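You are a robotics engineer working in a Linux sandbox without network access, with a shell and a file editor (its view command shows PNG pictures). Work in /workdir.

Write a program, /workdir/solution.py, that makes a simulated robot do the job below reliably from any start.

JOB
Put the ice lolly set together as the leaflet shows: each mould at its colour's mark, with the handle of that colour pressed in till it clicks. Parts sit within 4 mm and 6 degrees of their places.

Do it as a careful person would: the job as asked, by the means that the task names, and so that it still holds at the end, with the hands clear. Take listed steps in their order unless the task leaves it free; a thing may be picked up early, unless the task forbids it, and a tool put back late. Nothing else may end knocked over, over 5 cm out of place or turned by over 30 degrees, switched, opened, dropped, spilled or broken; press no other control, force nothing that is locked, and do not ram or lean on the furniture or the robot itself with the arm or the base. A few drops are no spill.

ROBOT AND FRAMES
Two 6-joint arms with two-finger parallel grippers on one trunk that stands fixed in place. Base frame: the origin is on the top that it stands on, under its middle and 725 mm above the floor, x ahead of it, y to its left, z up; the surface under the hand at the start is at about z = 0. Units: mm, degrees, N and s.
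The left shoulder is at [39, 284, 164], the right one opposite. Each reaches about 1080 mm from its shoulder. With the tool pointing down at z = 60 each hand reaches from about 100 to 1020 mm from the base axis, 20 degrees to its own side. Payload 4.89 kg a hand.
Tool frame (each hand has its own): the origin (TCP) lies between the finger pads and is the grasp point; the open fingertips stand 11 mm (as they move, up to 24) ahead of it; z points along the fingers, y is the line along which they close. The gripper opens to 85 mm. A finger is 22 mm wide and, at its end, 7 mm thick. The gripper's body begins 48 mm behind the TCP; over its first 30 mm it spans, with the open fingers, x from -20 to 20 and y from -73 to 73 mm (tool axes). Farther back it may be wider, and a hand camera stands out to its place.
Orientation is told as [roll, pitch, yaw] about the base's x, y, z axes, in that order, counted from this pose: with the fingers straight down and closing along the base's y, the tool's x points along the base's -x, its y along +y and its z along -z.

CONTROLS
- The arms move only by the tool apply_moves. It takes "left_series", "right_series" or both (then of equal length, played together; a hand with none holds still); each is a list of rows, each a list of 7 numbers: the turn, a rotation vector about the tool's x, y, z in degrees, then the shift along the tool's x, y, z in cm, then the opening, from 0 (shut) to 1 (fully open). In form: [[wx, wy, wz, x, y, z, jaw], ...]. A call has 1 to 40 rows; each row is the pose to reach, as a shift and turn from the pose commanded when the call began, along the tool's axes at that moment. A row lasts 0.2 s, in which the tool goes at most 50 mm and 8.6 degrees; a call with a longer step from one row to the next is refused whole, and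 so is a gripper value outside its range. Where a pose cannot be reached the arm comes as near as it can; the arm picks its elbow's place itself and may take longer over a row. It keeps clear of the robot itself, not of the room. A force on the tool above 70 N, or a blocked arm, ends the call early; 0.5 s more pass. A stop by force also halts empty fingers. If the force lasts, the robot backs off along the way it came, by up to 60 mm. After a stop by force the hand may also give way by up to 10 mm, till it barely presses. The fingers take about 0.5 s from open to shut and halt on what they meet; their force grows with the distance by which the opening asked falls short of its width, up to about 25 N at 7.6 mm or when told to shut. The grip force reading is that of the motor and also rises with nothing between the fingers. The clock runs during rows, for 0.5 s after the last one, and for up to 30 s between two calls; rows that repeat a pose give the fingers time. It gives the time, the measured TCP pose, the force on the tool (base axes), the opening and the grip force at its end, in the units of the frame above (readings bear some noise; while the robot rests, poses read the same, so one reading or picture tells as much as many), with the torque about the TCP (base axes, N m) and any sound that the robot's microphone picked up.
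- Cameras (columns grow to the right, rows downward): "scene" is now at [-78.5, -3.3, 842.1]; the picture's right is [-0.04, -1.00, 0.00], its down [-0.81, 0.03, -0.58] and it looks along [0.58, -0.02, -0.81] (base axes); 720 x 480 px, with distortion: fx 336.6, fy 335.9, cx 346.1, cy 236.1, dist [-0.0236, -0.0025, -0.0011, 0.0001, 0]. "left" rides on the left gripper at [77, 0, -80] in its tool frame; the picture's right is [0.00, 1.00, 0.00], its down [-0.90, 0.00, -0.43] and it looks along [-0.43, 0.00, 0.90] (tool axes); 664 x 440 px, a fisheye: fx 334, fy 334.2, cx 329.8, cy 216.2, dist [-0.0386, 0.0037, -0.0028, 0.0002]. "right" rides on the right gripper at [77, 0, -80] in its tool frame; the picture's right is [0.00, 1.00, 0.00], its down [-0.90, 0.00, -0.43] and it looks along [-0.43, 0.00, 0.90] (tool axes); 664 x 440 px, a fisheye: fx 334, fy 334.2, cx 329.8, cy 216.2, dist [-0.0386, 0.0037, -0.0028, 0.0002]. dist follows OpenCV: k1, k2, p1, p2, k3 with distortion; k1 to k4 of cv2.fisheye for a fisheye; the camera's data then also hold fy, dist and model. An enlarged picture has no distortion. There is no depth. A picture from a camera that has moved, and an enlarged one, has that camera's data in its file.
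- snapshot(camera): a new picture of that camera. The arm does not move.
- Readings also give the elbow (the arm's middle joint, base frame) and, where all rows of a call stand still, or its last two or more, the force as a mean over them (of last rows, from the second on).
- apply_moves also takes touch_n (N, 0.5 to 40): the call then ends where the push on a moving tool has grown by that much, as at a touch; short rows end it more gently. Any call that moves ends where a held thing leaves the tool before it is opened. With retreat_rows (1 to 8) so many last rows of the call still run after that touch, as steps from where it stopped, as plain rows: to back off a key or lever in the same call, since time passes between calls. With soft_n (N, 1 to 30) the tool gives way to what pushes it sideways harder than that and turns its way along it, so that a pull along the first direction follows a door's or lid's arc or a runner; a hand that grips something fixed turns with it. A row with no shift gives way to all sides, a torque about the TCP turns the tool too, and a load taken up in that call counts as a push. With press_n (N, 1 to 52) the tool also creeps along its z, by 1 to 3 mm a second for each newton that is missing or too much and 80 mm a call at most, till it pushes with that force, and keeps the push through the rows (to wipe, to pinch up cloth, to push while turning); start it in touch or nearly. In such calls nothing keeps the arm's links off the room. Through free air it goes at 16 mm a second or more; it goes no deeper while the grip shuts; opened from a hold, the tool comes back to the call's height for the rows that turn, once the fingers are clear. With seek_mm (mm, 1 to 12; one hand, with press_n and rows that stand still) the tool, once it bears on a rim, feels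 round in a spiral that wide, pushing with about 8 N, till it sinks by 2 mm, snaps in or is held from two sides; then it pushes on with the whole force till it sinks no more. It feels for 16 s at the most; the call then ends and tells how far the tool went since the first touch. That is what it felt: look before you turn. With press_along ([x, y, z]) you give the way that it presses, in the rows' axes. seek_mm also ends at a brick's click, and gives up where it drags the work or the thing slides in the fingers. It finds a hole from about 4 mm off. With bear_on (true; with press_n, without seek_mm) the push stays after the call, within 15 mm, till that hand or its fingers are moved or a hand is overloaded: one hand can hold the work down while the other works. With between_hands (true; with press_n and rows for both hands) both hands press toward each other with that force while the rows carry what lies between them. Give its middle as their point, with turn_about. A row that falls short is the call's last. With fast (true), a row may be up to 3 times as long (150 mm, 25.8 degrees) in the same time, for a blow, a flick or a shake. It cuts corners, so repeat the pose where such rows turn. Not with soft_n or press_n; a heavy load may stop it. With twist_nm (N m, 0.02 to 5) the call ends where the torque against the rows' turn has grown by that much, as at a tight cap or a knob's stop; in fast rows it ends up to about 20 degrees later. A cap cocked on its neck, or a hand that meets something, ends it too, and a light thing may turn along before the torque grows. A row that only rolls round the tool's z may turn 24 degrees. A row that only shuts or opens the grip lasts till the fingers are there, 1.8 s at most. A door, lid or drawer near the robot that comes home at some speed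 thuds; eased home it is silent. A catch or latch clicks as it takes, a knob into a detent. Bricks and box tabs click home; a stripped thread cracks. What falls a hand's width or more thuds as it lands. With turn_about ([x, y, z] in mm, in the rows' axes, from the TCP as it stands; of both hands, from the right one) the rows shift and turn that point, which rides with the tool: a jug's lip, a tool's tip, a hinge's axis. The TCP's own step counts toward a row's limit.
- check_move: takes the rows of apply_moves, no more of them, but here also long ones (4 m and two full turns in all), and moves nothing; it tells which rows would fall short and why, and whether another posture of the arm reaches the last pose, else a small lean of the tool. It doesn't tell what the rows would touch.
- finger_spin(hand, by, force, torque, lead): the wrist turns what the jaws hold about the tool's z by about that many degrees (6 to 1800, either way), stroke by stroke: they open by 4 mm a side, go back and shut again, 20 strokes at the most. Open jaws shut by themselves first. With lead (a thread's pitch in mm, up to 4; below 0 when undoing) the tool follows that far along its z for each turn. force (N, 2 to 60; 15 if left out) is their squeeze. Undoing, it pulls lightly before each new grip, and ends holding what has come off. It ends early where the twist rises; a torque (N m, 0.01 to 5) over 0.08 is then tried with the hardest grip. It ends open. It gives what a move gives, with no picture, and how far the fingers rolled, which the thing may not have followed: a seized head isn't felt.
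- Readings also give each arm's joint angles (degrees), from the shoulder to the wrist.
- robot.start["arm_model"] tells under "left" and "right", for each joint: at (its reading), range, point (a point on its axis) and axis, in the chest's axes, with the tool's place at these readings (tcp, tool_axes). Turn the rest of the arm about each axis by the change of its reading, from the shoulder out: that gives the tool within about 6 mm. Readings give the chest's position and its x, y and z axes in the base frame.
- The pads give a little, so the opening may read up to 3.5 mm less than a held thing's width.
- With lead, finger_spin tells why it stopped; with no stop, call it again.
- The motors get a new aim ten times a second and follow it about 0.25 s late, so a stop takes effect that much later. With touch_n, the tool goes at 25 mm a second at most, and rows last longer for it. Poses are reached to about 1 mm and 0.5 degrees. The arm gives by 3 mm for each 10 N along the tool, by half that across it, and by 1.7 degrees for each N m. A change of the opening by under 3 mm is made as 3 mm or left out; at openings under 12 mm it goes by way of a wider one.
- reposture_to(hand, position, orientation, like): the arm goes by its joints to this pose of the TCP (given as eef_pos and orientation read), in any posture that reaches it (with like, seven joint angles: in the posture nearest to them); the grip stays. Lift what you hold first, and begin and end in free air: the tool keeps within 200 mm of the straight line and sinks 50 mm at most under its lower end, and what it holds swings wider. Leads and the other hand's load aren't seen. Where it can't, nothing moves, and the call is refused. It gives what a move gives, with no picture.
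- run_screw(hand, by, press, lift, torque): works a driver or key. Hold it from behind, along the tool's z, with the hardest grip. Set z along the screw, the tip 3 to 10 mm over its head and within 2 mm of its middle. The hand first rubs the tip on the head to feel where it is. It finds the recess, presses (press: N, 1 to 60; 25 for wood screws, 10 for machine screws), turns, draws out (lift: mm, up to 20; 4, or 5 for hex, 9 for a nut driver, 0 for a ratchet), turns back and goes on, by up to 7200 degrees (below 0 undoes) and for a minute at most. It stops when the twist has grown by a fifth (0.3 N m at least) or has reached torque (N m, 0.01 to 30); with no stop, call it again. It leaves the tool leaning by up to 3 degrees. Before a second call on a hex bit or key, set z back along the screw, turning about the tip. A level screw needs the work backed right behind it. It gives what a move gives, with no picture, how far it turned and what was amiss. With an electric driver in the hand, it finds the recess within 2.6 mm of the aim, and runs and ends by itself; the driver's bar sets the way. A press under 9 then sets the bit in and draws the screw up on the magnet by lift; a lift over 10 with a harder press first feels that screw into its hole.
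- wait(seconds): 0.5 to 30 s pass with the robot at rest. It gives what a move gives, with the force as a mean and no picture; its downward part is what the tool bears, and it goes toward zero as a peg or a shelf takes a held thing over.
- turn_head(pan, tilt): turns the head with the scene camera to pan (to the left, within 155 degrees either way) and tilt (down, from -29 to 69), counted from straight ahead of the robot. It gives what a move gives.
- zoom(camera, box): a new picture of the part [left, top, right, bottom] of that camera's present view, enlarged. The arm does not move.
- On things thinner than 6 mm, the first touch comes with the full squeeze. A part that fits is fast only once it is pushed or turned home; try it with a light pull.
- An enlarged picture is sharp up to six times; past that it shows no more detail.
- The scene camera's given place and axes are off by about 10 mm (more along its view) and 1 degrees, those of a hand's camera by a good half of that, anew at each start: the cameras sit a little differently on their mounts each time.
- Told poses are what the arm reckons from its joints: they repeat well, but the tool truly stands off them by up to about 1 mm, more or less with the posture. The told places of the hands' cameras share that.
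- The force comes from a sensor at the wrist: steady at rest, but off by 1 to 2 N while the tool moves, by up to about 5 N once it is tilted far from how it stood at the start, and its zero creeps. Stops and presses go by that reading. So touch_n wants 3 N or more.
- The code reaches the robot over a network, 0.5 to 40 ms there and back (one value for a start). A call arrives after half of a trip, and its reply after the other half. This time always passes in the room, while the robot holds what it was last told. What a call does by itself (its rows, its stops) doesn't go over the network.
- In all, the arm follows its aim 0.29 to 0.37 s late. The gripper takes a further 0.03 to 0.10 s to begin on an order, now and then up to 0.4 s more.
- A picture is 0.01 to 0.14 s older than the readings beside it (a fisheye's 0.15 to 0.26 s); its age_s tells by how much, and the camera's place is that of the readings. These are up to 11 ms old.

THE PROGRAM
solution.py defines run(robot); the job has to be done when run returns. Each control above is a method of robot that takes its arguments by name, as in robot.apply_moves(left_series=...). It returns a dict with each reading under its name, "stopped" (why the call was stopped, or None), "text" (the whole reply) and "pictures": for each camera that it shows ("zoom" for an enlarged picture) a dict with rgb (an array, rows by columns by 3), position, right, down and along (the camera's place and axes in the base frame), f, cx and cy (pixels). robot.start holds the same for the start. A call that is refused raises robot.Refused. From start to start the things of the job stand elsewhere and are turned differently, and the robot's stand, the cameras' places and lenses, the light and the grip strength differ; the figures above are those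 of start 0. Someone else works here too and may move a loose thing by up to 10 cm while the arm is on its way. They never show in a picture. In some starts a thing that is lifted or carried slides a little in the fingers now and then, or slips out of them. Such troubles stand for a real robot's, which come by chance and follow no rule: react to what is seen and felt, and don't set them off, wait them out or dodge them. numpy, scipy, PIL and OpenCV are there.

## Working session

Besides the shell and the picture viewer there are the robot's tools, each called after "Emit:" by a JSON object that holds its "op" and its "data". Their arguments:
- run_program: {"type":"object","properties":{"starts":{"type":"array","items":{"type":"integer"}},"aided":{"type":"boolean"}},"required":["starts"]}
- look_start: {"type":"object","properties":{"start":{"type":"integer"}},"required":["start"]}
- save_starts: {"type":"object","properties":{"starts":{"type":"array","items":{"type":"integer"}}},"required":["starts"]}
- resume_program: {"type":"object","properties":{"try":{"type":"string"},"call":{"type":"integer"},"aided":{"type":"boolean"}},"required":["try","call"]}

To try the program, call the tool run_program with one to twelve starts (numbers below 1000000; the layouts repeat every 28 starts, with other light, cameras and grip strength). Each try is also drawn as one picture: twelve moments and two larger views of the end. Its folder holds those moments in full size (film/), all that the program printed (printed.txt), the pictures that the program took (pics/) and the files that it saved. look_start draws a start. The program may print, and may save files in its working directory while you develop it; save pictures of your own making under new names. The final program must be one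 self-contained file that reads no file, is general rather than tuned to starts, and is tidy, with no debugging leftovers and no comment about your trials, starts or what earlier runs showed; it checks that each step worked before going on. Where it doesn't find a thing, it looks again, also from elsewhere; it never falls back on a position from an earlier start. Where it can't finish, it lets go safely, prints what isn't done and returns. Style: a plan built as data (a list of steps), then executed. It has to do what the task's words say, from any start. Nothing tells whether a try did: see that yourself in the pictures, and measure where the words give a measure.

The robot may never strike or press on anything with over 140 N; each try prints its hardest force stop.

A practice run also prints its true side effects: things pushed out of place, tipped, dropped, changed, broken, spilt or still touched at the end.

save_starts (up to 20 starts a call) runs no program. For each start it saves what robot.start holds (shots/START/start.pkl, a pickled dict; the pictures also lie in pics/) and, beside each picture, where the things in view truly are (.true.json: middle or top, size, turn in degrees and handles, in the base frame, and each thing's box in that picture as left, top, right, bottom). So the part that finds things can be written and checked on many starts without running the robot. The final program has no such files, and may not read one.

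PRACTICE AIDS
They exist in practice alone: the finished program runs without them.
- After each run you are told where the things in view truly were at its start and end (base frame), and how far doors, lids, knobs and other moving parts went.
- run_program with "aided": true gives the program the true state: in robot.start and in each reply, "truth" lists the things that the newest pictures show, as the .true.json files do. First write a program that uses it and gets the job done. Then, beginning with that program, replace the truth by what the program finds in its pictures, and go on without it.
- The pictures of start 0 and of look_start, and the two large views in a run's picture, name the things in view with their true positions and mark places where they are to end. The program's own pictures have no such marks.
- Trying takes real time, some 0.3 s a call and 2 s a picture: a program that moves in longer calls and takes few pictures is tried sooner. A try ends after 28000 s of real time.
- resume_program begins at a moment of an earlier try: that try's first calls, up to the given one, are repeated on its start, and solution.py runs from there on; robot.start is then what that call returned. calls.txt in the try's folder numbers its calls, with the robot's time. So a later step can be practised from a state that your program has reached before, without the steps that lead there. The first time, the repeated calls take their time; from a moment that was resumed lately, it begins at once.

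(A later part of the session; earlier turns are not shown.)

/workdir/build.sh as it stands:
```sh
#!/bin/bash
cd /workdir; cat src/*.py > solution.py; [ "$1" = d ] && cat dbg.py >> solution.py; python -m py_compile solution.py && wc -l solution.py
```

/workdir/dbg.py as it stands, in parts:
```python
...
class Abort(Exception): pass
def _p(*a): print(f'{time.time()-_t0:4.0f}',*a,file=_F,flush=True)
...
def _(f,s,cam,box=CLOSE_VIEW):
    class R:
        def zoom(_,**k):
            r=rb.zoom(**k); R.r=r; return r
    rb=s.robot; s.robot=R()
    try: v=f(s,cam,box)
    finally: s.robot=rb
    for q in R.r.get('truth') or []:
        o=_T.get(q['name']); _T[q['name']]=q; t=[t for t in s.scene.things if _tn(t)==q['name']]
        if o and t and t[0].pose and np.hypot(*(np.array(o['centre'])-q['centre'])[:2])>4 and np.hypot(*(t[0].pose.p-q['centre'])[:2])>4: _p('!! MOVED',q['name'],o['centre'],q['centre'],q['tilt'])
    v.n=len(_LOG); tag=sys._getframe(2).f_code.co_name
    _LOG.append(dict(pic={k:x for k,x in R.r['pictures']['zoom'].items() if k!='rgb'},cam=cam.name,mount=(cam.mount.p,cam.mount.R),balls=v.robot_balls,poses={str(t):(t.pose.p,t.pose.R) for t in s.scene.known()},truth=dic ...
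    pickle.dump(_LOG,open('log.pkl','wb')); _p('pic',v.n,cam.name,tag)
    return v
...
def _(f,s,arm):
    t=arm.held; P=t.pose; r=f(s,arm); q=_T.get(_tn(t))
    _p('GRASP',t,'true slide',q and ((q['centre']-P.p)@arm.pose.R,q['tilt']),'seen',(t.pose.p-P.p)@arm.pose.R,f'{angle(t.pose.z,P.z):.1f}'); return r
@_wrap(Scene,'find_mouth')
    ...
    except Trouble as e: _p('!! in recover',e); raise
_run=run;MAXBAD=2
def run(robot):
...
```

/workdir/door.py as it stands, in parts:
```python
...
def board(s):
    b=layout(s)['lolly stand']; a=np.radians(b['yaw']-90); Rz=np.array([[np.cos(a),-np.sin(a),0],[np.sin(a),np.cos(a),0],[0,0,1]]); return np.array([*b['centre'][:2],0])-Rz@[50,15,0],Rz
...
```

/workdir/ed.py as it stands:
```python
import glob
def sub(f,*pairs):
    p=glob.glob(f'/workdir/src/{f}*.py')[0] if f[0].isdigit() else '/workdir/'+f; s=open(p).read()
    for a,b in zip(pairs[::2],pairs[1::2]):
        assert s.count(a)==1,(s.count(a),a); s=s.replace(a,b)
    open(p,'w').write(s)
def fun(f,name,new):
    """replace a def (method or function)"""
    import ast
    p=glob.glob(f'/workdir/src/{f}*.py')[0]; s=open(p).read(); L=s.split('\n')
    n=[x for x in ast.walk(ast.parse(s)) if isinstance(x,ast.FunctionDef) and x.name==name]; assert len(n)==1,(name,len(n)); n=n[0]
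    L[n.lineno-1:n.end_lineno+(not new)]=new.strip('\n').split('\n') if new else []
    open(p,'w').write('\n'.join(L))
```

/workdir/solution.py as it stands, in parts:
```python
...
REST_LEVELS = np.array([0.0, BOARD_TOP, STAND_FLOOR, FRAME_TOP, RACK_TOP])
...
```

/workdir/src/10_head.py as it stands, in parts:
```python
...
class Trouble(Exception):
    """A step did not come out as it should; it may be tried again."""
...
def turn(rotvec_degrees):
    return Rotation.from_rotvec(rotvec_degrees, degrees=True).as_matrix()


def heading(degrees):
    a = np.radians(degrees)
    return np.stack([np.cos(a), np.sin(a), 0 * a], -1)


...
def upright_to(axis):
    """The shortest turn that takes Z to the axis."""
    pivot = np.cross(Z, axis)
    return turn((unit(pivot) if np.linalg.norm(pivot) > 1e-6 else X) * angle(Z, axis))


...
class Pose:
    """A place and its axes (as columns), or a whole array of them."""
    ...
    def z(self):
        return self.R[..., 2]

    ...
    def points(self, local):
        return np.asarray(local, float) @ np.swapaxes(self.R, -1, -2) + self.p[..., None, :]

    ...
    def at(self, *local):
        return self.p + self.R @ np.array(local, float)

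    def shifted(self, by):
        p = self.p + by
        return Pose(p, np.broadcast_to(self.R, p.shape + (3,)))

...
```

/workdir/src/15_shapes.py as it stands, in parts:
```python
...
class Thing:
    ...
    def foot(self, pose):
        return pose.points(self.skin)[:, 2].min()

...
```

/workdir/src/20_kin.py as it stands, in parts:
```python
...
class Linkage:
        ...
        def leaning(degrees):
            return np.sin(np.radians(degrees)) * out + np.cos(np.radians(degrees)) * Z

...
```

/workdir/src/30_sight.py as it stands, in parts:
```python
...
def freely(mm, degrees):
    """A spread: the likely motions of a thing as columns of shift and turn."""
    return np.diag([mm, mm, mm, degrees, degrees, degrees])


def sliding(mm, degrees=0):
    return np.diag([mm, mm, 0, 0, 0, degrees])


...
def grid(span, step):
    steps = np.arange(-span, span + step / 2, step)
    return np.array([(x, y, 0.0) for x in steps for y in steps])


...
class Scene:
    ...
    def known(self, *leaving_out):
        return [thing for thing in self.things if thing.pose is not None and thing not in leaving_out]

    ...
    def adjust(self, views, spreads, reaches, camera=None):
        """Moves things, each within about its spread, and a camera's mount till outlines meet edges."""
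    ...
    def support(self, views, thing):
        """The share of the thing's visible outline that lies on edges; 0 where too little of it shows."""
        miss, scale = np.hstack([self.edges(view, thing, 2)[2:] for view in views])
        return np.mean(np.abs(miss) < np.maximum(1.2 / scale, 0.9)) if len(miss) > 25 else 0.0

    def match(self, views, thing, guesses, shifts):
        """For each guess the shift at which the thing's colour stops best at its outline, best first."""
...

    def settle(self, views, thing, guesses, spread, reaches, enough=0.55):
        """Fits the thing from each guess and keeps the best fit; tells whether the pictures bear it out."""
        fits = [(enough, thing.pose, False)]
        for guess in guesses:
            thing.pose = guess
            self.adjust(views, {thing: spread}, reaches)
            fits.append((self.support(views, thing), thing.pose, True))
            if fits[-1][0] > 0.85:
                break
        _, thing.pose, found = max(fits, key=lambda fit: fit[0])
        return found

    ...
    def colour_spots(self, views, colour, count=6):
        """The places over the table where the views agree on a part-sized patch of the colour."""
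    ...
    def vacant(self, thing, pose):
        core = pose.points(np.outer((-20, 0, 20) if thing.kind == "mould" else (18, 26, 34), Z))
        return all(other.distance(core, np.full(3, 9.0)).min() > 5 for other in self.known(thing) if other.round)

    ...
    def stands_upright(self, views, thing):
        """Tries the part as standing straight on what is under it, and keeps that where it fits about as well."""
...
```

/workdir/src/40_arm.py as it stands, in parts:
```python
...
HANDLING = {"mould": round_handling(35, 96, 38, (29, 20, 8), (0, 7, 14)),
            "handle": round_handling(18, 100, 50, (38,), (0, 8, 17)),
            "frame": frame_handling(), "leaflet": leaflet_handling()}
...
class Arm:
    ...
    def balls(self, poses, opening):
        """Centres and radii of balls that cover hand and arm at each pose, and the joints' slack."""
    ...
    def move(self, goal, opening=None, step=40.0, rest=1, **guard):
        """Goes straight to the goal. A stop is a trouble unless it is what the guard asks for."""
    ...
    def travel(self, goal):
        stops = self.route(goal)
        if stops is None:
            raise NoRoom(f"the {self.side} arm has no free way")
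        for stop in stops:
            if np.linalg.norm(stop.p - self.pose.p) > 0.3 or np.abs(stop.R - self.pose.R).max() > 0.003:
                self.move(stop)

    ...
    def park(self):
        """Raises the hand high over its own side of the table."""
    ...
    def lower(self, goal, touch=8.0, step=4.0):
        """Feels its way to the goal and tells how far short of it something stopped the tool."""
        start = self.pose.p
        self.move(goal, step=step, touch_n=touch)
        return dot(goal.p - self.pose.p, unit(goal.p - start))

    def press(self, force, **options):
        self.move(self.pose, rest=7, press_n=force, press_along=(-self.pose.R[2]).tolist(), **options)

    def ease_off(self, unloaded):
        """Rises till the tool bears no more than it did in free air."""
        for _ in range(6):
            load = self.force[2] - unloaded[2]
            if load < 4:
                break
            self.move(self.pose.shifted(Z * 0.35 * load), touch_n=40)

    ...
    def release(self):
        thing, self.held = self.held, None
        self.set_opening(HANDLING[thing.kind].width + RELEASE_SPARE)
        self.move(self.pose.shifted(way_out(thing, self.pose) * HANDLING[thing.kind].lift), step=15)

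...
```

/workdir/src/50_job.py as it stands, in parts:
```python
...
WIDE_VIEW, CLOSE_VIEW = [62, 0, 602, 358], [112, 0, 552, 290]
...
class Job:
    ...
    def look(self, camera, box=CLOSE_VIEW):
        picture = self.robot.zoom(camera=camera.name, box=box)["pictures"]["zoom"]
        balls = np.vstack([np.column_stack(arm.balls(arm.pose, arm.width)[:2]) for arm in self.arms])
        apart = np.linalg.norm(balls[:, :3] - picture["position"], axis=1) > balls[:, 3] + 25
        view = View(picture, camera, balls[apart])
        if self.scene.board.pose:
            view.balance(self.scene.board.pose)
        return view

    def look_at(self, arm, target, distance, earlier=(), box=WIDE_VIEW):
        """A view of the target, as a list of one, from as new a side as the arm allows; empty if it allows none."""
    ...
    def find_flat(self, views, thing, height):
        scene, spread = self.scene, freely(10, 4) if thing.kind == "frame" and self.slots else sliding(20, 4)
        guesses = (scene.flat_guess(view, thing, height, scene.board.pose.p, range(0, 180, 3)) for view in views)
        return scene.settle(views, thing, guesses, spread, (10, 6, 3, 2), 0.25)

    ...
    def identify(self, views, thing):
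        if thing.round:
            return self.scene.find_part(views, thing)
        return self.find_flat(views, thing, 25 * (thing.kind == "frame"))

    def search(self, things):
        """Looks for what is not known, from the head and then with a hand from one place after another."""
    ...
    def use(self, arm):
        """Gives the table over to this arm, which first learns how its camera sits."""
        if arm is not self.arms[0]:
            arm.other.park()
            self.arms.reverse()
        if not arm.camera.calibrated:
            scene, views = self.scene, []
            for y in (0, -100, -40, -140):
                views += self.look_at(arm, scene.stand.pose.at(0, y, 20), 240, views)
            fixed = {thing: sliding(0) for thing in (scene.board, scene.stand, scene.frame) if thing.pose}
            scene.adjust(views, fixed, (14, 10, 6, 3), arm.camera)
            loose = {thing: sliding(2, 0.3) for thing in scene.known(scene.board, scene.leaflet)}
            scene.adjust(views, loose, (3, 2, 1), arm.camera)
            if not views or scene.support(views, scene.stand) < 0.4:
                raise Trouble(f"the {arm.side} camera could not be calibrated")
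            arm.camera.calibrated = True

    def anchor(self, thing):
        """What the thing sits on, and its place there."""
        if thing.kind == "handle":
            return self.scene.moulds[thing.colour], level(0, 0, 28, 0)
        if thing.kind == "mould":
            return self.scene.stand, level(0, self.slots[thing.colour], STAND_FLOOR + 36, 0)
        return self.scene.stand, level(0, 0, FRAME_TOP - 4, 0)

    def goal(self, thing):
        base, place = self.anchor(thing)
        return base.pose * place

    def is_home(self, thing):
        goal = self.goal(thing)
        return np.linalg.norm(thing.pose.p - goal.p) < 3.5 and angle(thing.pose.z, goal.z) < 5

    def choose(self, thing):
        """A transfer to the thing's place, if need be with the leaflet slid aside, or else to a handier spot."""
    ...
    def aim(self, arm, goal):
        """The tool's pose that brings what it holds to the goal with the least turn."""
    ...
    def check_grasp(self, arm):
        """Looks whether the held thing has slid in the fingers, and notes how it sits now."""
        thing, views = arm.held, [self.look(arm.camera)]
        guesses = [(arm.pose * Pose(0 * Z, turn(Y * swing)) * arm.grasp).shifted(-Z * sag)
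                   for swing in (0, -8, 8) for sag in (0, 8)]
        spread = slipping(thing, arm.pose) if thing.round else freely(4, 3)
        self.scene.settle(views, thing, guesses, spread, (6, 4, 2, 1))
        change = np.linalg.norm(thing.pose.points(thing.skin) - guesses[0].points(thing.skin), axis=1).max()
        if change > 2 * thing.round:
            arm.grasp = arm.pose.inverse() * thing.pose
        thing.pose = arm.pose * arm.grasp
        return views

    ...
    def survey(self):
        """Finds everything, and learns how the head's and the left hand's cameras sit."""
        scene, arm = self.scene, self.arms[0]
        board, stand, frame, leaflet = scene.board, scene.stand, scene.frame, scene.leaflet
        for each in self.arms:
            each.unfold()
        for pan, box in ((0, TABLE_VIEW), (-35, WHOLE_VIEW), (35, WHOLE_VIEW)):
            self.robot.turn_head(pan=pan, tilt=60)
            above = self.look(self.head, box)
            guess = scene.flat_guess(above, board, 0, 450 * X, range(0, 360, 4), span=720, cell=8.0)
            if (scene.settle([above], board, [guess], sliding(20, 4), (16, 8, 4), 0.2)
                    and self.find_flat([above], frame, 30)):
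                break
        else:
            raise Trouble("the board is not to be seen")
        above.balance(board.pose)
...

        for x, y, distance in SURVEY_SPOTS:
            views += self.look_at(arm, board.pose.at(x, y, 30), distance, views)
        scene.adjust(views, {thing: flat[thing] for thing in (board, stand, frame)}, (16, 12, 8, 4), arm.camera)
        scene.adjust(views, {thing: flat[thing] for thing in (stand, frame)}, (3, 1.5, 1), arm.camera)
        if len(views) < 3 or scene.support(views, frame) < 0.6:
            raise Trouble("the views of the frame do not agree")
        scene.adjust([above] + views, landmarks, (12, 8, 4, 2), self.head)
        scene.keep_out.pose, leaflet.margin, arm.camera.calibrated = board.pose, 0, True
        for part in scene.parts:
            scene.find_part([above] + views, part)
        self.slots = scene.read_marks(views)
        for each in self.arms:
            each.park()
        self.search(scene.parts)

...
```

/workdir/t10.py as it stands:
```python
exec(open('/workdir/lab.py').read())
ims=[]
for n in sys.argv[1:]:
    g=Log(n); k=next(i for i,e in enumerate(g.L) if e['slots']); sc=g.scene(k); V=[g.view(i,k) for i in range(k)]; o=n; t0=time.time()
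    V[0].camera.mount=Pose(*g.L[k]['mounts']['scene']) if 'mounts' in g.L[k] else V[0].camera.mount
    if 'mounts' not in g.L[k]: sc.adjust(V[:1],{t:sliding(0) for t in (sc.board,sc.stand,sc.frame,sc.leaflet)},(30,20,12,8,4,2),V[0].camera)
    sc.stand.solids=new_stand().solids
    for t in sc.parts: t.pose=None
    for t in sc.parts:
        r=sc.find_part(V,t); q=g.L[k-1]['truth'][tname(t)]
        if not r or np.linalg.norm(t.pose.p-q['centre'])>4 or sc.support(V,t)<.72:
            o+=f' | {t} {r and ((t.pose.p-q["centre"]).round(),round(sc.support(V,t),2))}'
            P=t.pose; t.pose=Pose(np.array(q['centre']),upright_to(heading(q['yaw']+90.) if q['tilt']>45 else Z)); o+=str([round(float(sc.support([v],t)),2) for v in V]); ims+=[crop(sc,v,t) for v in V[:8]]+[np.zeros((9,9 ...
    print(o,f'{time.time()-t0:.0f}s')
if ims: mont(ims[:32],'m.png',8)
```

View /workdir/m.png

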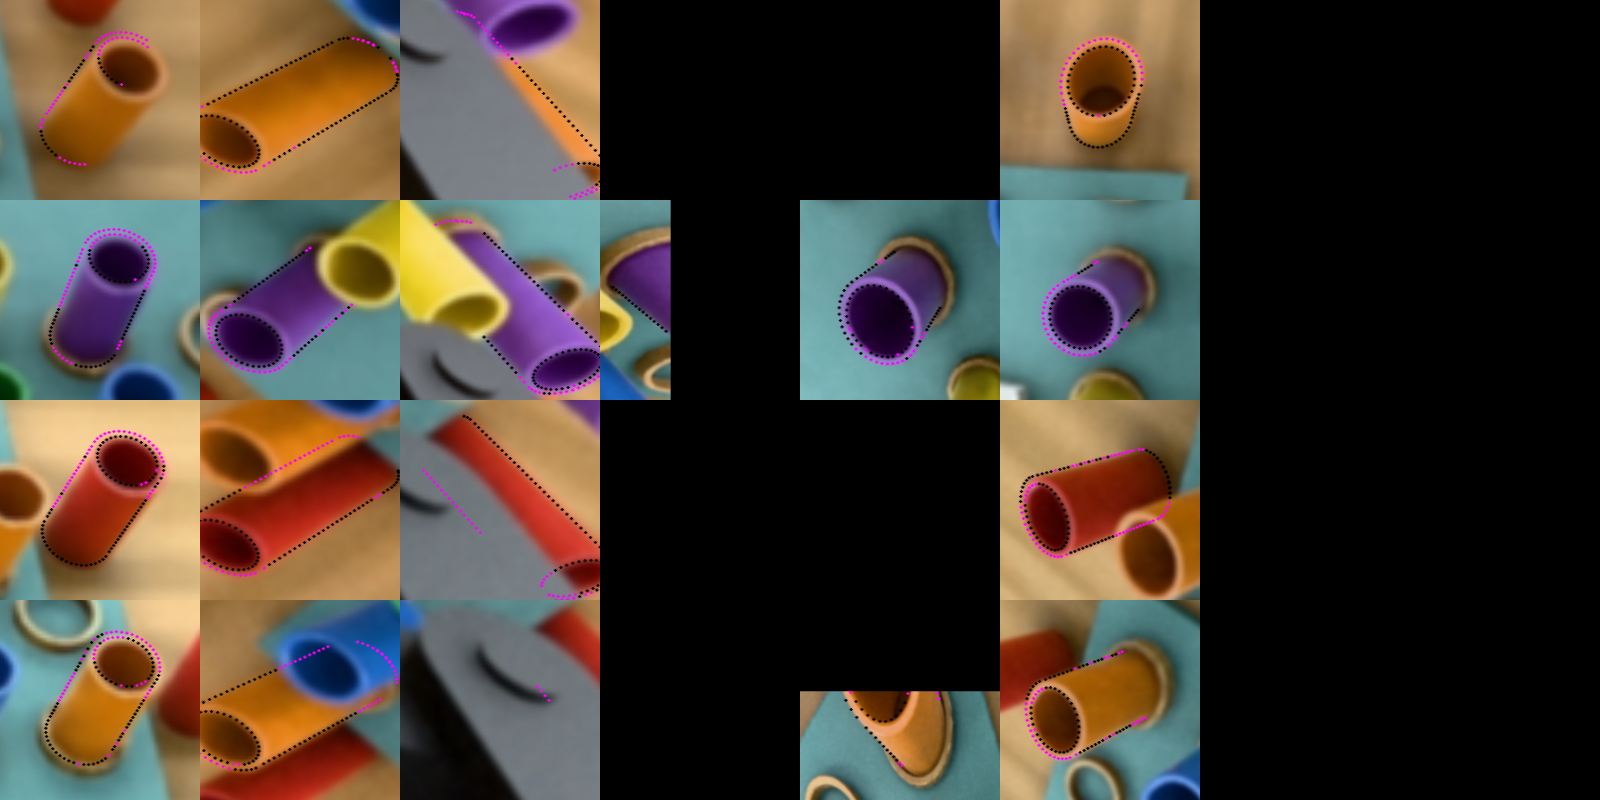

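```bash
cd /workdir && for s in 2 3 4; do grep -E "# cal" runs/016_start$s/log.txt | sed -e 's/tilt 0.0\/0//g; s/  */ /g' | cut -c1-250; done; cat runs/016_start2/pics/004_zoom.json | tr -d ' \n' | cut -c1-400; echo; cat runs/016_start2/pics/002_zoom.json | tr -d ' \n' | cut -c1-400
```

```text
 6 # cal scene [-7.1 8.6 -7.6] [0.93, 1.07, -0.26] board: err [10.8 -7.5] yaw -0.68 0.84 stand: err [ 4.6 -7.5] yaw -0.08 0.49 frame: err [ 6.2 -4.5 0. ] yaw -0.44 0.91 leaflet: err [ 4. -1.8] yaw -0.43 0.95
 21 # cal left [ 0.1 -3.6 -10.8] [0.1, 0.39, -0.33] board: err [-0.6 0.7] yaw 0.07 0.90 stand: err [0.1 0.3] yaw 0.07 0.79 frame: err [-0.9 0.4 0. ] yaw 0.10 0.93
 21 # cal left [ 0.3 -4. -10. ] [0.06, 0.39, -0.3] stand: err [-0.2 0.3] yaw 0.06 0.78 frame: err [-0.6 0.3 0. ] yaw 0.04 0.94
 22 # cal scene [ 4.1 9.6 -14. ] [0.56, 0.12, -0.69] board: err [-1. 1.5] yaw 0.11 0.72 stand: err [-0.2 0.3] yaw 0.06 0.79 frame: err [-0.6 0.3 0. ] yaw 0.04 0.93 leaflet: err [-3.6 -0. ] yaw 0.23 0.75
 7 # cal scene [ 4. 10.3 -3.8] [0.82, 1.61, -0.17] board: err [ 1.4 -5.5] yaw 0.03 0.59 stand: err [-3.3 -5.3] yaw 0.29 0.64 frame: err [-4.9 -5.5 0. ] yaw -0.05 0.89 leaflet: err [-3.9 -5. ] yaw -0.11 0.99
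 22 # cal left [ 6.5 1.8 -0.2] [0.05, 0.07, -0.09] board: err [0.1 0.5] yaw 0.02 0.82 stand: err [0.5 0.3] yaw 0.08 0.80 frame: err [-0.4 0.1 0. ] yaw 0.04 0.95
 23 # cal left [5.8 1.3 0.6] [0.02, 0.2, 0.05] stand: err [0.2 0.1] yaw 0.01 0.78 frame: err [-0. 0.3 0. ] yaw 0.00 0.95
 24 # cal scene [ 7.6 12.9 -5.9] [1.16, 1.05, -0.01] board: err [0.2 1.5] yaw -0.00 0.69 stand: err [0.2 0.1] yaw 0.01 0.75 frame: err [-0. 0.3 0. ] yaw 0.00 0.95 leaflet: err [-2.5 0.2] yaw -0.09 0.80
 303 # cal right [-2.7 0.9 2.2] [0.29, -0.3, 0.25] board: err [0.2 1.5] yaw -0.00 0.91 stand: err [-0.3 0.4] yaw -0.01 0.76 frame: err [-1.5 -1. -0. ] yaw -0.10 0.52
 304 # cal right [-3.3 0.6 3. ] [0.29, -0.13, 0.19] stand: err [-0.3 0.5] yaw 0.19 0.80 frame: err [-0.7 0.3 -0. ] yaw 0.28 0.87 red mould: err [ 0.2 0.8 -0. ] 0.80 orange mould: err [-0.5 0.7 -0. ] 0.76
 6 # cal scene [-0.9 -3.8 -4.5] [0.13, 0.01, 0.1] board: err [10.8 1. ] yaw 0.26 0.57 stand: err [4. 0.1] yaw 0.47 0.76 frame: err [4.7 0.2 0. ] yaw 0.31 0.97 leaflet: err [4.9 0.1] yaw 0.10 0.98
 49 # cal left [ 2.2 1.7 -5.5] [0.19, -0.66, -0.04] board: err [1.5 0.2] yaw 0.06 0.80 stand: err [1.8 0.4] yaw 0.05 0.84 frame: err [ 1.1 -0.2 0. ] yaw -0.01 0.97
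 49 # cal left [ 2.5 0.9 -4.9] [0.08, -0.69, 0.01] stand: err [1.7 0.2] yaw 0.04 0.83 frame: err [ 1.5 -0.1 0. ] yaw -0.00 0.97
 50 # cal scene [ 0.7 8.8 -11.1] [0.64, -0.07, 0.42] board: err [1.1 0.1] yaw -0.04 0.67 stand: err [1.7 0.2] yaw 0.04 0.81 frame: err [ 1.5 -0.1 0. ] yaw -0.00 0.96 leaflet: err [-2.1 0.5] yaw -0.25 0.81
 120 # cal right [-4.7 2.2 -1.6] [0.02, -0.26, 0.26] board: err [1.1 0.1] yaw -0.04 0.87 stand: err [-0. 0.9] yaw -0.11 0.74 frame: err [ 0.4 0.2 -0. ] yaw -0.17 0.98
 121 # cal right [-4.3 2.2 -0.9] [0.03, -0.31, 0.31] stand: err [ 0.2 -0.3] yaw -0.09 0.81 frame: err [ 0.8 0. -0. ] yaw -0.16 0.98 red mould: err [-0.3 -0.5 -3. ] tilt 3.9/0 0.82 orange mould: err [-0.4 -0.4 -3.5] tilt 4.9/0 0.72
{"position":[437.0,62.3,372.0],"right":[0.5029,0.8643,-0.0026],"down":[0.78,-0.4525,0.4322],"along":[0.3724,-0.2194,-0.9017],"f":225.3,"cx":326.0,"cy":393.1,"age_s":0.218}

{"position":[-85.8,-0.1,834.5],"right":[-0.0011,-1.0,0.0],"down":[-0.8659,0.001,-0.5001],"along":[0.5001,-0.0006,-0.8659],"f":546.0,"cx":339.4,"cy":225.2,"age_s":0.088}
```

```bash
cd /workdir && for s in 0 2 3 4; do grep -B1 -E "press_n': 20" runs/016_start$s/log.txt | grep -v '^--' | sed -e 's/.*\(lower\|press\) \[[^]]*\] d \[[^]]* \([-0-9.]\+\) *\].*F \(\[[^]]*\]\).*/\1 \2 \3/' | tr -s ' ' | tr '\n' ';'; echo; done; grep -h "went since" runs/01[5-6]*/log.txt | sed 's/.*seek_mm/seek/' | cut -c1-330
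```

```text
lower 2.9 [-0.6 0.1 4.5];press -1.7 [-1.7 0.3 19.6];lower 2.7 [0.1 0.2 5. ];press -1.9 [-1.2 0.2 19. ];
lower 3.1 [-0.2 0.3 4.4];press -1.3 [-1.5 1.2 20.9];lower 3.1 [-0.5 1. 4. ];press -1. [-0.7 1.6 19.4];
lower 1.8 [ 0.6 -0.2 4.9];press -1.1 [-0.2 -0.9 21.3];lower 7.9 [0. 0.2 1.9];press -1. [-0.7 1.8 19. ];lower 1.8 [-1.1 0.7 4.7];press -1.6 [-2.3 0.3 19.3];
lower 7. [-0.6 1.8 1.7];press -0.6 [-1.7 4.4 18.2];lower 2.2 [-0.4 0.9 4.5];press -1.4 [-1.4 2.8 21.5];lower 2. [-0.3 1.5 5.2];press -1.2 [-1.4 2. 20.5];lower 2.9 [0.3 0.6 6.1];press -2.1 [-0.6 0. 18.2];lower 2.1 [-1. -0.2 5.4];press -1.4 [-0.7 0.2 19.2];
seek': 3} ['the left tool went since the first touch: [1.0, 4.8, -1.5]', 'stopped in row 8 (left hand): it sank and bears again, or is held from two sides; the commanded pose is now th']
seek': 3} ['the right tool went since the first touch: [-0.4, -0.4, -31.1]', 'stopped in row 8 (right hand): it sank and bears again, or is held from two sides; the commanded pose is now t']
seek': 3} ['the right tool went since the first touch: [-6.6, 0.8, -1.0]']
seek': 3} ['the right tool went since the first touch: [-1.3, 0.4, -33.1]', 'stopped in row 8 (right hand): it sank and bears again, or is held from two sides; the commanded pose is now t']
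seek': 3} ['the left tool went since the first touch: [1.8, -0.4, -33.3]', 'stopped in row 8 (left hand): it sank and bears again, or is held from two sides; the commanded pose is now th']
seek': 3} ['the left tool went since the first touch: [-0.1, -0.5, -34.6]', 'stopped in row 8 (left hand): it sank and bears again, or is held from two sides; the commanded pose is now th']
seek': 3} ['the right tool went since the first touch: [-0.3, 1.7, -33.3]', 'stopped in row 8 (right hand): it sank and bears again, or is held from two sides; the commanded pose is now t']
seek': 3} ['the right tool went since the first touch: [0.5, -0.9, -33.9]', 'stopped in row 8 (right hand): it sank and bears again, or is held from two sides; the commanded pose is now t']
```

```bash
cd /workdir && python - <<'E'
from ed import *
sub('30','''    def settle(self, views, thing, guesses, spread, reaches, enough=0.55):''','''    def settle(self, views, thing, guesses, spread, reaches, enough=0.5, plenty=0.8):''','fits[-1][0] > 0.85','fits[-1][0] > plenty',
'np.maximum(1.2 / scale, 0.9)','np.maximum(1.5 / scale, 0.9)')
fun('30','find_part','''
    def part_guesses(self, views, thing):
        """Where the views suggest a mould or a handle: upright first, then lying or leaning."""
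        spots = self.colour_spots(views, thing.colour)
        tilts = (90, 60) if thing.kind == "mould" else (73, 108)
        for axes in ([Z], [turn(heading(yaw) * tilt) @ Z for tilt in tilts for yaw in range(0, 360, 30)]):
            guesses = []
            for spot, axis in product(spots, axes):
                pose = Pose(spot, upright_to(axis))
                drops = REST_LEVELS - thing.foot(pose)
                guesses += [pose.shifted(drop * Z) for drop in drops if abs(drop) < 17]
            guesses = self.match(views, thing, guesses, grid(16, 4))
            yield from islice((guess for guess in guesses if self.vacant(thing, guess)), 4)

    def find_part(self, views, thing):
        if self.settle(views, thing, self.part_guesses(views, thing), freely(6, 6), (6, 3, 2), 0.55, 0.7):
            self.stands_upright(views, thing)
''')
sub('50','''        apart = np.linalg''','''        balls[:, 3] += 5 * (balls[:, 3] > 10)
        apart = np.linalg''','''            return self.scene.find_part(views, thing)
        return self.find_flat(views, thing, 25 * (thing.kind == "frame"))''','''            self.scene.find_part(views, thing)
        else:
            self.find_flat(views, thing, 25 * (thing.kind == "frame"))''',
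'''        scene.keep_out.pose, leaflet.margin, arm.camera.calibrated = board.pose, 0, True
''','''        scene.keep_out.pose, leaflet.margin = board.pose, 0
''','''        for each in self.arms:
            each.park()
        self.search(scene.parts)
''','''        arm.other.park()
        self.search(scene.parts)
        self.calibrate(arm, views)
''')
fun('50','use','''
    def calibrate(self, arm, views):
        """Learns how a hand's camera sits, from these views of the set and from two close ones."""
        scene = self.scene
        landmarks = [thing for thing in scene.known(scene.leaflet) if thing.pose.z[2] > 0.999]
        scene.adjust(views, dict.fromkeys(landmarks, sliding(0)), (14, 10, 6, 3), arm.camera)
        close = []
        for _ in range(2):
            close += self.look_at(arm, (scene.frame.pose or scene.stand.pose).at(0, 104, 4), 135, close, CLOSE_VIEW)
        scene.adjust(views + close, dict.fromkeys(landmarks[1:], sliding(2, 0.3)), (3, 2, 1), arm.camera)
        if scene.support(views + close, scene.stand) < 0.4:
            raise Trouble(f"the {arm.side} camera could not be calibrated")

    def use(self, arm):
        """Gives the table over to this arm."""
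        if arm is not self.arms[0]:
            arm.other.park()
            self.arms.reverse()
        if not arm.camera.calibrated:
            views = []
            for y in (0, -100, -40):
                views += self.look_at(arm, self.scene.stand.pose.at(0, y, 20), 240, views)
            self.calibrate(arm, views or [self.look(arm.camera)])
            arm.camera.calibrated = True
''')
sub('50','''        scene.keep_out.pose, leaflet.margin = board.pose, 0
''','''        scene.keep_out.pose, leaflet.margin, arm.camera.calibrated = board.pose, 0, True
''','''        change = np.linalg.norm(thing.pose.points(thing.skin) - guesses[0].points(thing.skin), axis=1).max()
        if change > 2 * thing.round:
''','''        change = (thing.pose.points(np.outer((-36, 10), Z)) - guesses[0].points(np.outer((-36, 10), Z))) * (1, 1, 0.5)
        if np.linalg.norm(change, axis=1).max() > 2.2 * thing.round:
''')
fun('50','seat','''
    def drive_home(self, arm, put):
        """Lowers the held thing, feeling for the hole if it lands on the rim; tells whether it went all the way in."""
        kind, entry = arm.held.kind, HANDLING[arm.held.kind].entry
        for _ in range(2):
            arm.move(put.shifted(Z * (entry + 12)), step=15)
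        unloaded, arm.clicked = arm.force, False
        short = arm.lower(put.shifted(-2 * Z), step=3) - 2
        if kind == "handle":
            if 3.2 < short < 11 and not arm.clicked:
                arm.press(22, seek_mm=4)
            for force in (22, 50):
                if not arm.clicked and arm.pose.p[2] - put.p[2] < 8:
                    arm.press(force)
        elif 0.6 * entry < short < entry + 6:
            arm.press(10, seek_mm=4)
        arm.ease_off(unloaded)
        return arm.clicked if kind == "handle" else arm.pose.p[2] - put.p[2] < 0.25 * entry

    def seat(self, arm, put):
        """Brings the held thing into its place, lets go once it is in, and looks at the result."""
        scene, thing = self.scene, arm.held
        lift, base = HANDLING[thing.kind].lift, self.anchor(thing)[0]
        aside = -70 * scene.board.pose.R[:, 0] * (thing.kind == "frame")
        for _ in range(3):
            arm.travel(put.shifted(Z * lift + aside))
            views = self.check_grasp(arm)
            if not scene.settle(views, base, [base.pose], sliding(2, 0.2), (4, 2, 1), 0.35):
                base.pose = None
                raise Trouble(f"the {base} is not where it was")
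            put = self.aim(arm, self.goal(thing))
            arm.travel(put.shifted(Z * (lift - 5)))
            if self.drive_home(arm, put):
                break
            arm.move(arm.pose.shifted(Z * (put.p[2] + lift - arm.pose.p[2])), step=15)
        else:
            raise Trouble(f"the {thing} does not go in")
        arm.release()
        arm.travel(arm.pose.shifted(aside))
        thing.pose = self.goal(thing)
        if not scene.settle([self.look(arm.camera)], thing, [thing.pose], sliding(2, 0.2), (3, 1.5), 0.45):
            thing.pose = None
        if thing.pose is None or not self.is_home(thing):
            raise Trouble(f"the {thing} does not sit in its place")
''')
sub('dbg.py','MAXBAD=2','MAXBAD=3',"balls=v.robot_balls,","balls=v.robot_balls,mounts={c.name:(c.mount.p,c.mount.R) for c in [s.head]+[a.camera for a in s.arms]},",
'''    _p('GRASP',t,'true slide',q and ((q['centre']-P.p)@arm.pose.R,q['tilt']),''','''    _p('GRASP' if q and np.linalg.norm(q['centre']-P.p)>2.5 or np.linalg.norm(t.pose.p-P.p)>(.01 if t.round else 2) else 'grasp',t,'true slide',*(((q['centre']-P.p)@arm.pose.R,q['tilt']) if q else ()),''')
E
cat > sm.sh <<'E'
#!/bin/bash
for d in runs/$1_start*; do echo "== $d"; grep -E "GRASP|!!| False |Error|line [0-9]+, in| end|seek_mm|choose.*(cost [0-9][0-9]|leaflet)" $d/log.txt | sed -e 's/array//g; s/  */ /g; s/\[ /[/g; s/ mould/M/; s/ handle/H/; s/true slide//; s/press .*seek_mm.*first touch: \(\[[^]]*\]\).*/seek \1/; s/ lolly//' | cut -c1-130; done
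E
chmod +x sm.sh; python t10.py 016_start0 016_start2 016_start3 016_start4; ./build.sh d
```

```text
016_start0 | red mould None[0.89, 0.72, 0.5, 0.0, 0.86] | orange mould None[0.83, 0.87, 0.0, 0.0, 0.73] | yellow mould None[0.86, 1.0, 0.78, 0.92, 0.97] | green mould None[0.76, 0.88, 0.0, 0.87, 0.99] | blue mould None[0.84, 0.92, 0.0, 0.86, 0.88] | purple mould None[0.88, 0.99, 0.94, 0.0, 0.86] | red handle None[0.91, 0.98, 0.98, 0.75, 0.0] | orange handle None[0.8, 0.82, 0.57, 0.0, 0.0] | yellow handle None[1.0, 0.93, 0.67, 0.45, 0.39] | green handle None[0.86, 0.82, 0.6, 0.28, 0.0] | blue handle None[0.91, 0.79, 0.77, 0.79, 0.0] | purple handle None[0.96, 0.92, 0.69, 0.58, 0.0] 5s
016_start2 | red mould None[0.64, 0.93, 0.89, 0.0, 0.91, 0.49] | orange mould None[0.47, 0.71, 0.48, 0.0, 0.0, 0.71] | yellow mould None[0.69, 0.97, 0.8, 1.0, 0.94, 0.88] | green mould None[0.74, 0.88, 0.0, 0.86, 0.93, 0.86] | blue mould None[0.69, 0.93, 0.0, 0.86, 0.99, 0.99] | purple mould None[0.63, 0.72, 0.74, 0.0, 0.81, 0.63] | red handle None[0.87, 0.93, 1.0, 0.93, 0.0, 0.0] | orange handle None[0.9, 0.75, 0.76, 0.0, 0.84, 0.0] | yellow handle None[1.0, 1.0, 1.0, 0.67, 0.43, 0.0] | green handle None[0.93, 0.83, 0.85, 0.78, 0.74, 0.0] | blue handle None[0.77, 0.88, 0.94, 0.92, 0.0, 0.0] | purple handle None[0.95, 0.98, 1.0, 0.94, 0.83, 0.0] 10s
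016_start3 | red mould None[0.79, 0.74, 0.64, 0.0, 0.0, 0.67] | orange mould None[0.77, 0.64, 0.0, 0.0, 0.79, 0.69] | yellow mould None[0.8, 0.93, 0.93, 1.0, 0.82, 0.6] | green mould None[0.81, 0.88, 0.0, 0.0, 0.95, 0.89] | blue mould None[0.76, 0.97, 0.0, 0.0, 0.97, 0.92] | purple mould None[0.83, 0.89, 0.84, 0.0, 0.77, 0.84] | red handle None[0.89, 0.96, 0.98, 0.97, 0.0, 0.0] | orange handle None[0.84, 0.96, 0.94, 0.72, 0.77, 0.0] | yellow handle None[0.95, 1.0, 1.0, 0.69, 0.4, 0.0] | green handle None[0.84, 0.96, 0.92, 0.28, 0.74, 0.0] | blue handle None[0.89, 0.94, 0.96, 0.87, 0.0, 0.0] | purple handle None[0.88, 0.98, 1.0, 0.95, 0.87, 0.0] 10s
016_start4 | red mould None[0.77, 0.8, 0.4, 0.0, 0.68] | orange mould None[0.71, 0.88, 0.43, 0.0, 0.68] | yellow mould None[0.74, 0.87, 0.47, 0.0, 0.85] | green mould None[0.89, 0.75, 0.0, 0.0, 0.81] | blue mould None[0.74, 0.75, 0.0, 0.0, 0.89] | purple mould None[0.83, 0.84, 0.74, 0.0, 0.86] | red handle None[0.87, 0.81, 0.88, 0.82, 0.0] | orange handle None[0.84, 0.79, 0.71, 0.73, 0.0] | yellow handle None[0.81, 0.76, 0.84, 0.56, 0.0] | green handle None[0.9, 0.89, 0.69, 0.86, 0.0] | blue handle None[0.91, 0.65, 0.83, 0.68, 0.0] | purple handle None[0.91, 0.82, 0.79, 0.78, 0.0] 5s
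1519 solution.py
```

Emit:
{"op": "run_program", "data": {"starts": [1,6,8,5], "aided": true}}

```text
start 1: the program ran to its end; ended at 252 s after 127 calls; force stops 0; side effects: none; picture: runs/017_start1/film.png
truly, at the start (base frame, mm): lolly frame middle [269.0, -71.0, 30.0], turned 135.0 degrees; red lolly mould middle [679.0, -313.0, 17.0], turned -136.0 degrees; orange lolly mould middle [590.0, -340.0, 36.0], turned 134.0 degrees; yellow lolly mould middle [477.0, -173.0, 48.0], turned 135.0 degrees; green lolly mould middle [424.0, -226.0, 48.0], turned 135.0 degrees; blue lolly mould middle [474.0, -276.0, 48.0], turned 135.0 degrees; purple lolly mould middle [527.0, -223.0, 48.0], turned 135.0 degrees; red lolly handle middle [187.0, 95.0, 64.0], turned 135.0 degrees; orange lolly handle middle [255.0, 255.0, 64.0], turned 135.0 degrees; yellow lolly handle middle [198.0, 198.0, 64.0], turned 135.0 degrees; green lolly handle middle [301.0, 209.0, 64.0], turned 135.0 degrees; blue lolly handle middle [141.0, 141.0, 64.0], turned 135.0 degrees; purple lolly handle middle [244.0, 152.0, 64.0], turned 135.0 degrees; lolly stand middle [414.0, 11.0, 39.0], turned 135.0 degrees; lolly leaflet middle [169.0, -243.0, 133.0], turned 134.0 degrees; lolly board middle [389.0, -35.0, 33.0], turned 135.0 degrees
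truly, at the end (base frame, mm): lolly frame middle [414.0, 10.0, 56.0], turned 135.0 degrees; red lolly mould middle [679.0, -313.0, 17.0], turned -136.0 degrees; orange lolly mould middle [469.0, -46.0, 58.0], turned 133.0 degrees; yellow lolly mould middle [433.0, -7.0, 58.0], turned 150.0 degrees; green lolly mould middle [396.0, 29.0, 58.0], turned 150.0 degrees; blue lolly mould middle [359.0, 65.0, 58.0], turned 150.0 degrees; purple lolly mould middle [321.0, 102.0, 58.0], turned 150.0 degrees; red lolly handle middle [187.0, 95.0, 64.0], turned 135.0 degrees; orange lolly handle middle [255.0, 255.0, 64.0], turned 135.0 degrees; yellow lolly handle middle [198.0, 198.0, 64.0], turned 135.0 degrees; green lolly handle middle [301.0, 209.0, 64.0], turned 135.0 degrees; blue lolly handle middle [141.0, 141.0, 64.0], turned 135.0 degrees; purple lolly handle middle [244.0, 152.0, 64.0], turned 135.0 degrees; lolly board middle [389.0, -35.0, 33.0], turned 135.0 degrees; lolly stand middle [414.0, 11.0, 39.0], turned 135.0 degrees; lolly leaflet middle [169.0, -243.0, 133.0], turned 134.0 degrees
red mould to its mark: no hand can get at the red mould
red mould to its mark: no hand can get at the red mould
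red mould to its mark: no hand can get at the red mould
red mould to its mark: no hand can get at the red mould
ABORT

start 6: the program ran to its end; ended at 573 s after 300 calls; force stops 0; side effects: none; picture: runs/017_start6/film.png
truly, at the start (base frame, mm): lolly frame middle [390.0, -140.0, 30.0], turned 90.0 degrees; red lolly mould middle [504.0, -495.0, 48.0], turned -46.0 degrees; orange lolly mould middle [372.0, -536.0, 48.0], turned 10.0 degrees; yellow lolly mould middle [465.0, -360.0, 48.0], turned 90.0 degrees; green lolly mould middle [390.0, -360.0, 48.0], turned 90.0 degrees; blue lolly mould middle [390.0, -430.0, 48.0], turned 90.0 degrees; purple lolly mould middle [465.0, -430.0, 48.0], turned 90.0 degrees; red lolly handle middle [450.0, 35.0, 64.0], turned 90.0 degrees; orange lolly handle middle [610.0, 100.0, 64.0], turned 90.0 degrees; yellow lolly handle middle [530.0, 100.0, 64.0], turned 90.0 degrees; green lolly handle middle [610.0, 35.0, 64.0], turned 90.0 degrees; blue lolly handle middle [450.0, 100.0, 64.0], turned 90.0 degrees; purple lolly handle middle [530.0, 35.0, 64.0], turned 90.0 degrees; lolly board middle [500.0, -200.0, 33.0], turned 90.0 degrees; lolly stand middle [550.0, -185.0, 39.0], turned 90.0 degrees; lolly leaflet middle [197.0, -115.0, 133.0], turned 88.0 degrees
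truly, at the end (base frame, mm): lolly frame middle [550.0, -185.0, 56.0], turned 90.0 degrees; red lolly mould middle [549.0, -315.0, 58.0], turned -31.0 degrees; orange lolly mould middle [550.0, -263.0, 58.0], turned 25.0 degrees; yellow lolly mould middle [550.0, -211.0, 58.0], turned 92.0 degrees; green lolly mould middle [551.0, -159.0, 58.0], turned 104.0 degrees; blue lolly mould middle [548.0, -107.0, 58.0], turned 135.0 degrees; purple lolly mould middle [550.0, -56.0, 58.0], turned 135.0 degrees; red lolly handle middle [549.0, -315.0, 86.0], turned 46.0 degrees; orange lolly handle middle [550.0, -263.0, 86.0], turned 59.0 degrees; yellow lolly handle middle [550.0, -211.0, 86.0], turned 59.0 degrees; green lolly handle middle [551.0, -159.0, 86.0], turned 76.0 degrees; blue lolly handle middle [548.0, -107.0, 86.0], turned 76.0 degrees; purple lolly handle middle [550.0, -56.0, 86.0], turned 90.0 degrees
The lolly set is put together.

start 8: the program ran to its end; ended at 590 s after 307 calls; force stops 0; side effects: none; picture: runs/017_start8/film.png
truly, at the start (base frame, mm): lolly frame middle [390.0, 10.0, 30.0], turned 90.0 degrees; red lolly mould middle [472.0, -458.0, 18.0], turned -5.0 degrees; orange lolly mould middle [415.0, -381.0, 48.0], turned -92.0 degrees; yellow lolly mould middle [465.0, -210.0, 48.0], turned 90.0 degrees; green lolly mould middle [390.0, -210.0, 48.0], turned 90.0 degrees; blue lolly mould middle [390.0, -280.0, 48.0], turned 90.0 degrees; purple lolly mould middle [465.0, -280.0, 48.0], turned 90.0 degrees; red lolly handle middle [450.0, 185.0, 64.0], turned 90.0 degrees; orange lolly handle middle [610.0, 250.0, 64.0], turned 90.0 degrees; yellow lolly handle middle [530.0, 250.0, 64.0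], turned 90.0 degrees; green lolly handle middle [610.0, 185.0, 64.0], turned 90.0 degrees; blue lolly handle middle [450.0, 250.0, 64.0], turned 90.0 degrees; purple lolly handle middle [530.0, 185.0, 64.0], turned 90.0 degrees; lolly stand middle [550.0, -35.0, 39.0], turned 90.0 degrees; lolly board middle [500.0, -50.0, 33.0], turned 90.0 degrees; lolly leaflet middle [210.0, -109.0, 133.0], turned 92.0 degrees
truly, at the end (base frame, mm): lolly frame middle [550.0, -34.0, 56.0], turned 90.0 degrees; red lolly mould middle [551.0, -165.0, 58.0], turned 136.0 degrees; orange lolly mould middle [550.0, -112.0, 58.0], turned -75.0 degrees; yellow lolly mould middle [551.0, -60.0, 58.0], turned 84.0 degrees; green lolly mould middle [551.0, -7.0, 58.0], turned 105.0 degrees; blue lolly mould middle [549.0, 44.0, 58.0], turned 76.0 degrees; purple lolly mould middle [551.0, 96.0, 58.0], turned 119.0 degrees; red lolly handle middle [551.0, -165.0, 86.0], turned 60.0 degrees; orange lolly handle middle [550.0, -112.0, 86.0], turned 60.0 degrees; yellow lolly handle middle [551.0, -60.0, 86.0], turned 45.0 degrees; green lolly handle middle [551.0, -7.0, 86.0], turned 90.0 degrees; blue lolly handle middle [549.0, 44.0, 86.0], turned 60.0 degrees; purple lolly handle middle [551.0, 96.0, 86.0], turned 74.0 degrees
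blue mould to its mark: the blue mould slipped out of the fingers
The lolly set is put together.

start 5: the program ran to its end; ended at 475 s after 259 calls; force stops 0; side effects: none; picture: runs/017_start5/film.png
truly, at the start (base frame, mm): lolly frame middle [269.0, -71.0, 30.0], turned 135.0 degrees; red lolly mould middle [651.0, -286.0, 36.0], turned 85.0 degrees; orange lolly mould middle [575.0, -401.0, 36.0], turned -85.0 degrees; yellow lolly mould middle [477.0, -173.0, 48.0], turned 135.0 degrees; green lolly mould middle [424.0, -226.0, 48.0], turned 135.0 degrees; blue lolly mould middle [474.0, -276.0, 48.0], turned 135.0 degrees; purple lolly mould middle [569.0, -206.0, 48.0], turned 178.0 degrees; red lolly handle middle [187.0, 95.0, 64.0], turned 135.0 degrees; orange lolly handle middle [255.0, 255.0, 64.0], turned 135.0 degrees; yellow lolly handle middle [198.0, 198.0, 64.0], turned 135.0 degrees; green lolly handle middle [301.0, 209.0, 64.0], turned 135.0 degrees; blue lolly handle middle [141.0, 141.0, 64.0], turned 135.0 degrees; purple lolly handle middle [244.0, 152.0, 64.0], turned 135.0 degrees; lolly leaflet middle [230.0, -296.0, 133.0], turned 128.0 degrees; lolly board middle [389.0, -35.0, 33.0], turned 135.0 degrees; lolly stand middle [414.0, 11.0, 39.0], turned 135.0 degrees
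truly, at the end (base frame, mm): lolly frame middle [413.0, 11.0, 56.0], turned 135.0 degrees; red lolly mould middle [505.0, -79.0, 58.0], turned 88.0 degrees; orange lolly mould middle [468.0, -45.0, 58.0], turned -71.0 degrees; yellow lolly mould middle [433.0, -8.0, 58.0], turned 150.0 degrees; green lolly mould middle [395.0, 28.0, 58.0], turned 150.0 degrees; blue lolly mould middle [357.0, 67.0, 58.0], turned 150.0 degrees; purple lolly mould middle [321.0, 104.0, 58.0], turned -167.0 degrees; red lolly handle middle [505.0, -79.0, 86.0], turned 150.0 degrees; orange lolly handle middle [468.0, -45.0, 86.0], turned 104.0 degrees; yellow lolly handle middle [433.0, -8.0, 86.0], turned 121.0 degrees; green lolly handle middle [395.0, 28.0, 86.0], turned 121.0 degrees; blue lolly handle middle [357.0, 67.0, 86.0], turned 150.0 degrees; purple lolly handle middle [321.0, 104.0, 86.0], turned 135.0 degrees
The lolly set is put together.
```

```bash
cd /workdir && ./sm.sh 017
```

```text
== runs/017_start1
 103 !! TROUBLE no hand can get at the redM
 111 !! TROUBLE no hand can get at the redM
 270 !! TROUBLE no hand can get at the redM
 274 !! TROUBLE no hand can get at the redM
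 274 end
== runs/017_start5
 133 l seek [1.4, 1.8, -33.8]
 486 end
== runs/017_start6
 73 GRASP frame  [-0.3 -0.2 1.9] 0 seen [0.1 0.6 2. ] 0.1
 190 r seek [-1.0, 0.5, -33.9]
 421 GRASP yellowH  [-0.3 1.1 -0.8] 2 seen [-8.1 -0. 9. ] 12.2
 432 !! MOVED yellowH [550.0, -212.0, 186.0] [545.0, -205.0, 198.0] 16
 432 GRASP yellowH  [10.9 1.2 -9.7] 16 seen [10.2 -0. -12.4] 8.8
 565 end
== runs/017_start8
 137 == choose redM right 0>90 cost 36 [550. -164.3 58. ]
 206 r seek [1.0, 0.0, -33.5]
 303 !! TROUBLE the blueM slipped out of the fingers
 341 r seek [-2.1, 2.3, -33.9]
 416 # check_grasp [44] False 0.00 orangeH: err [0.1 -1.1 -0.3] tilt 0.2/1
 473 # check_grasp [50] False 0.00 greenH: err [0.3 -0.9 0.4] tilt 0.1/0
 578 end
```

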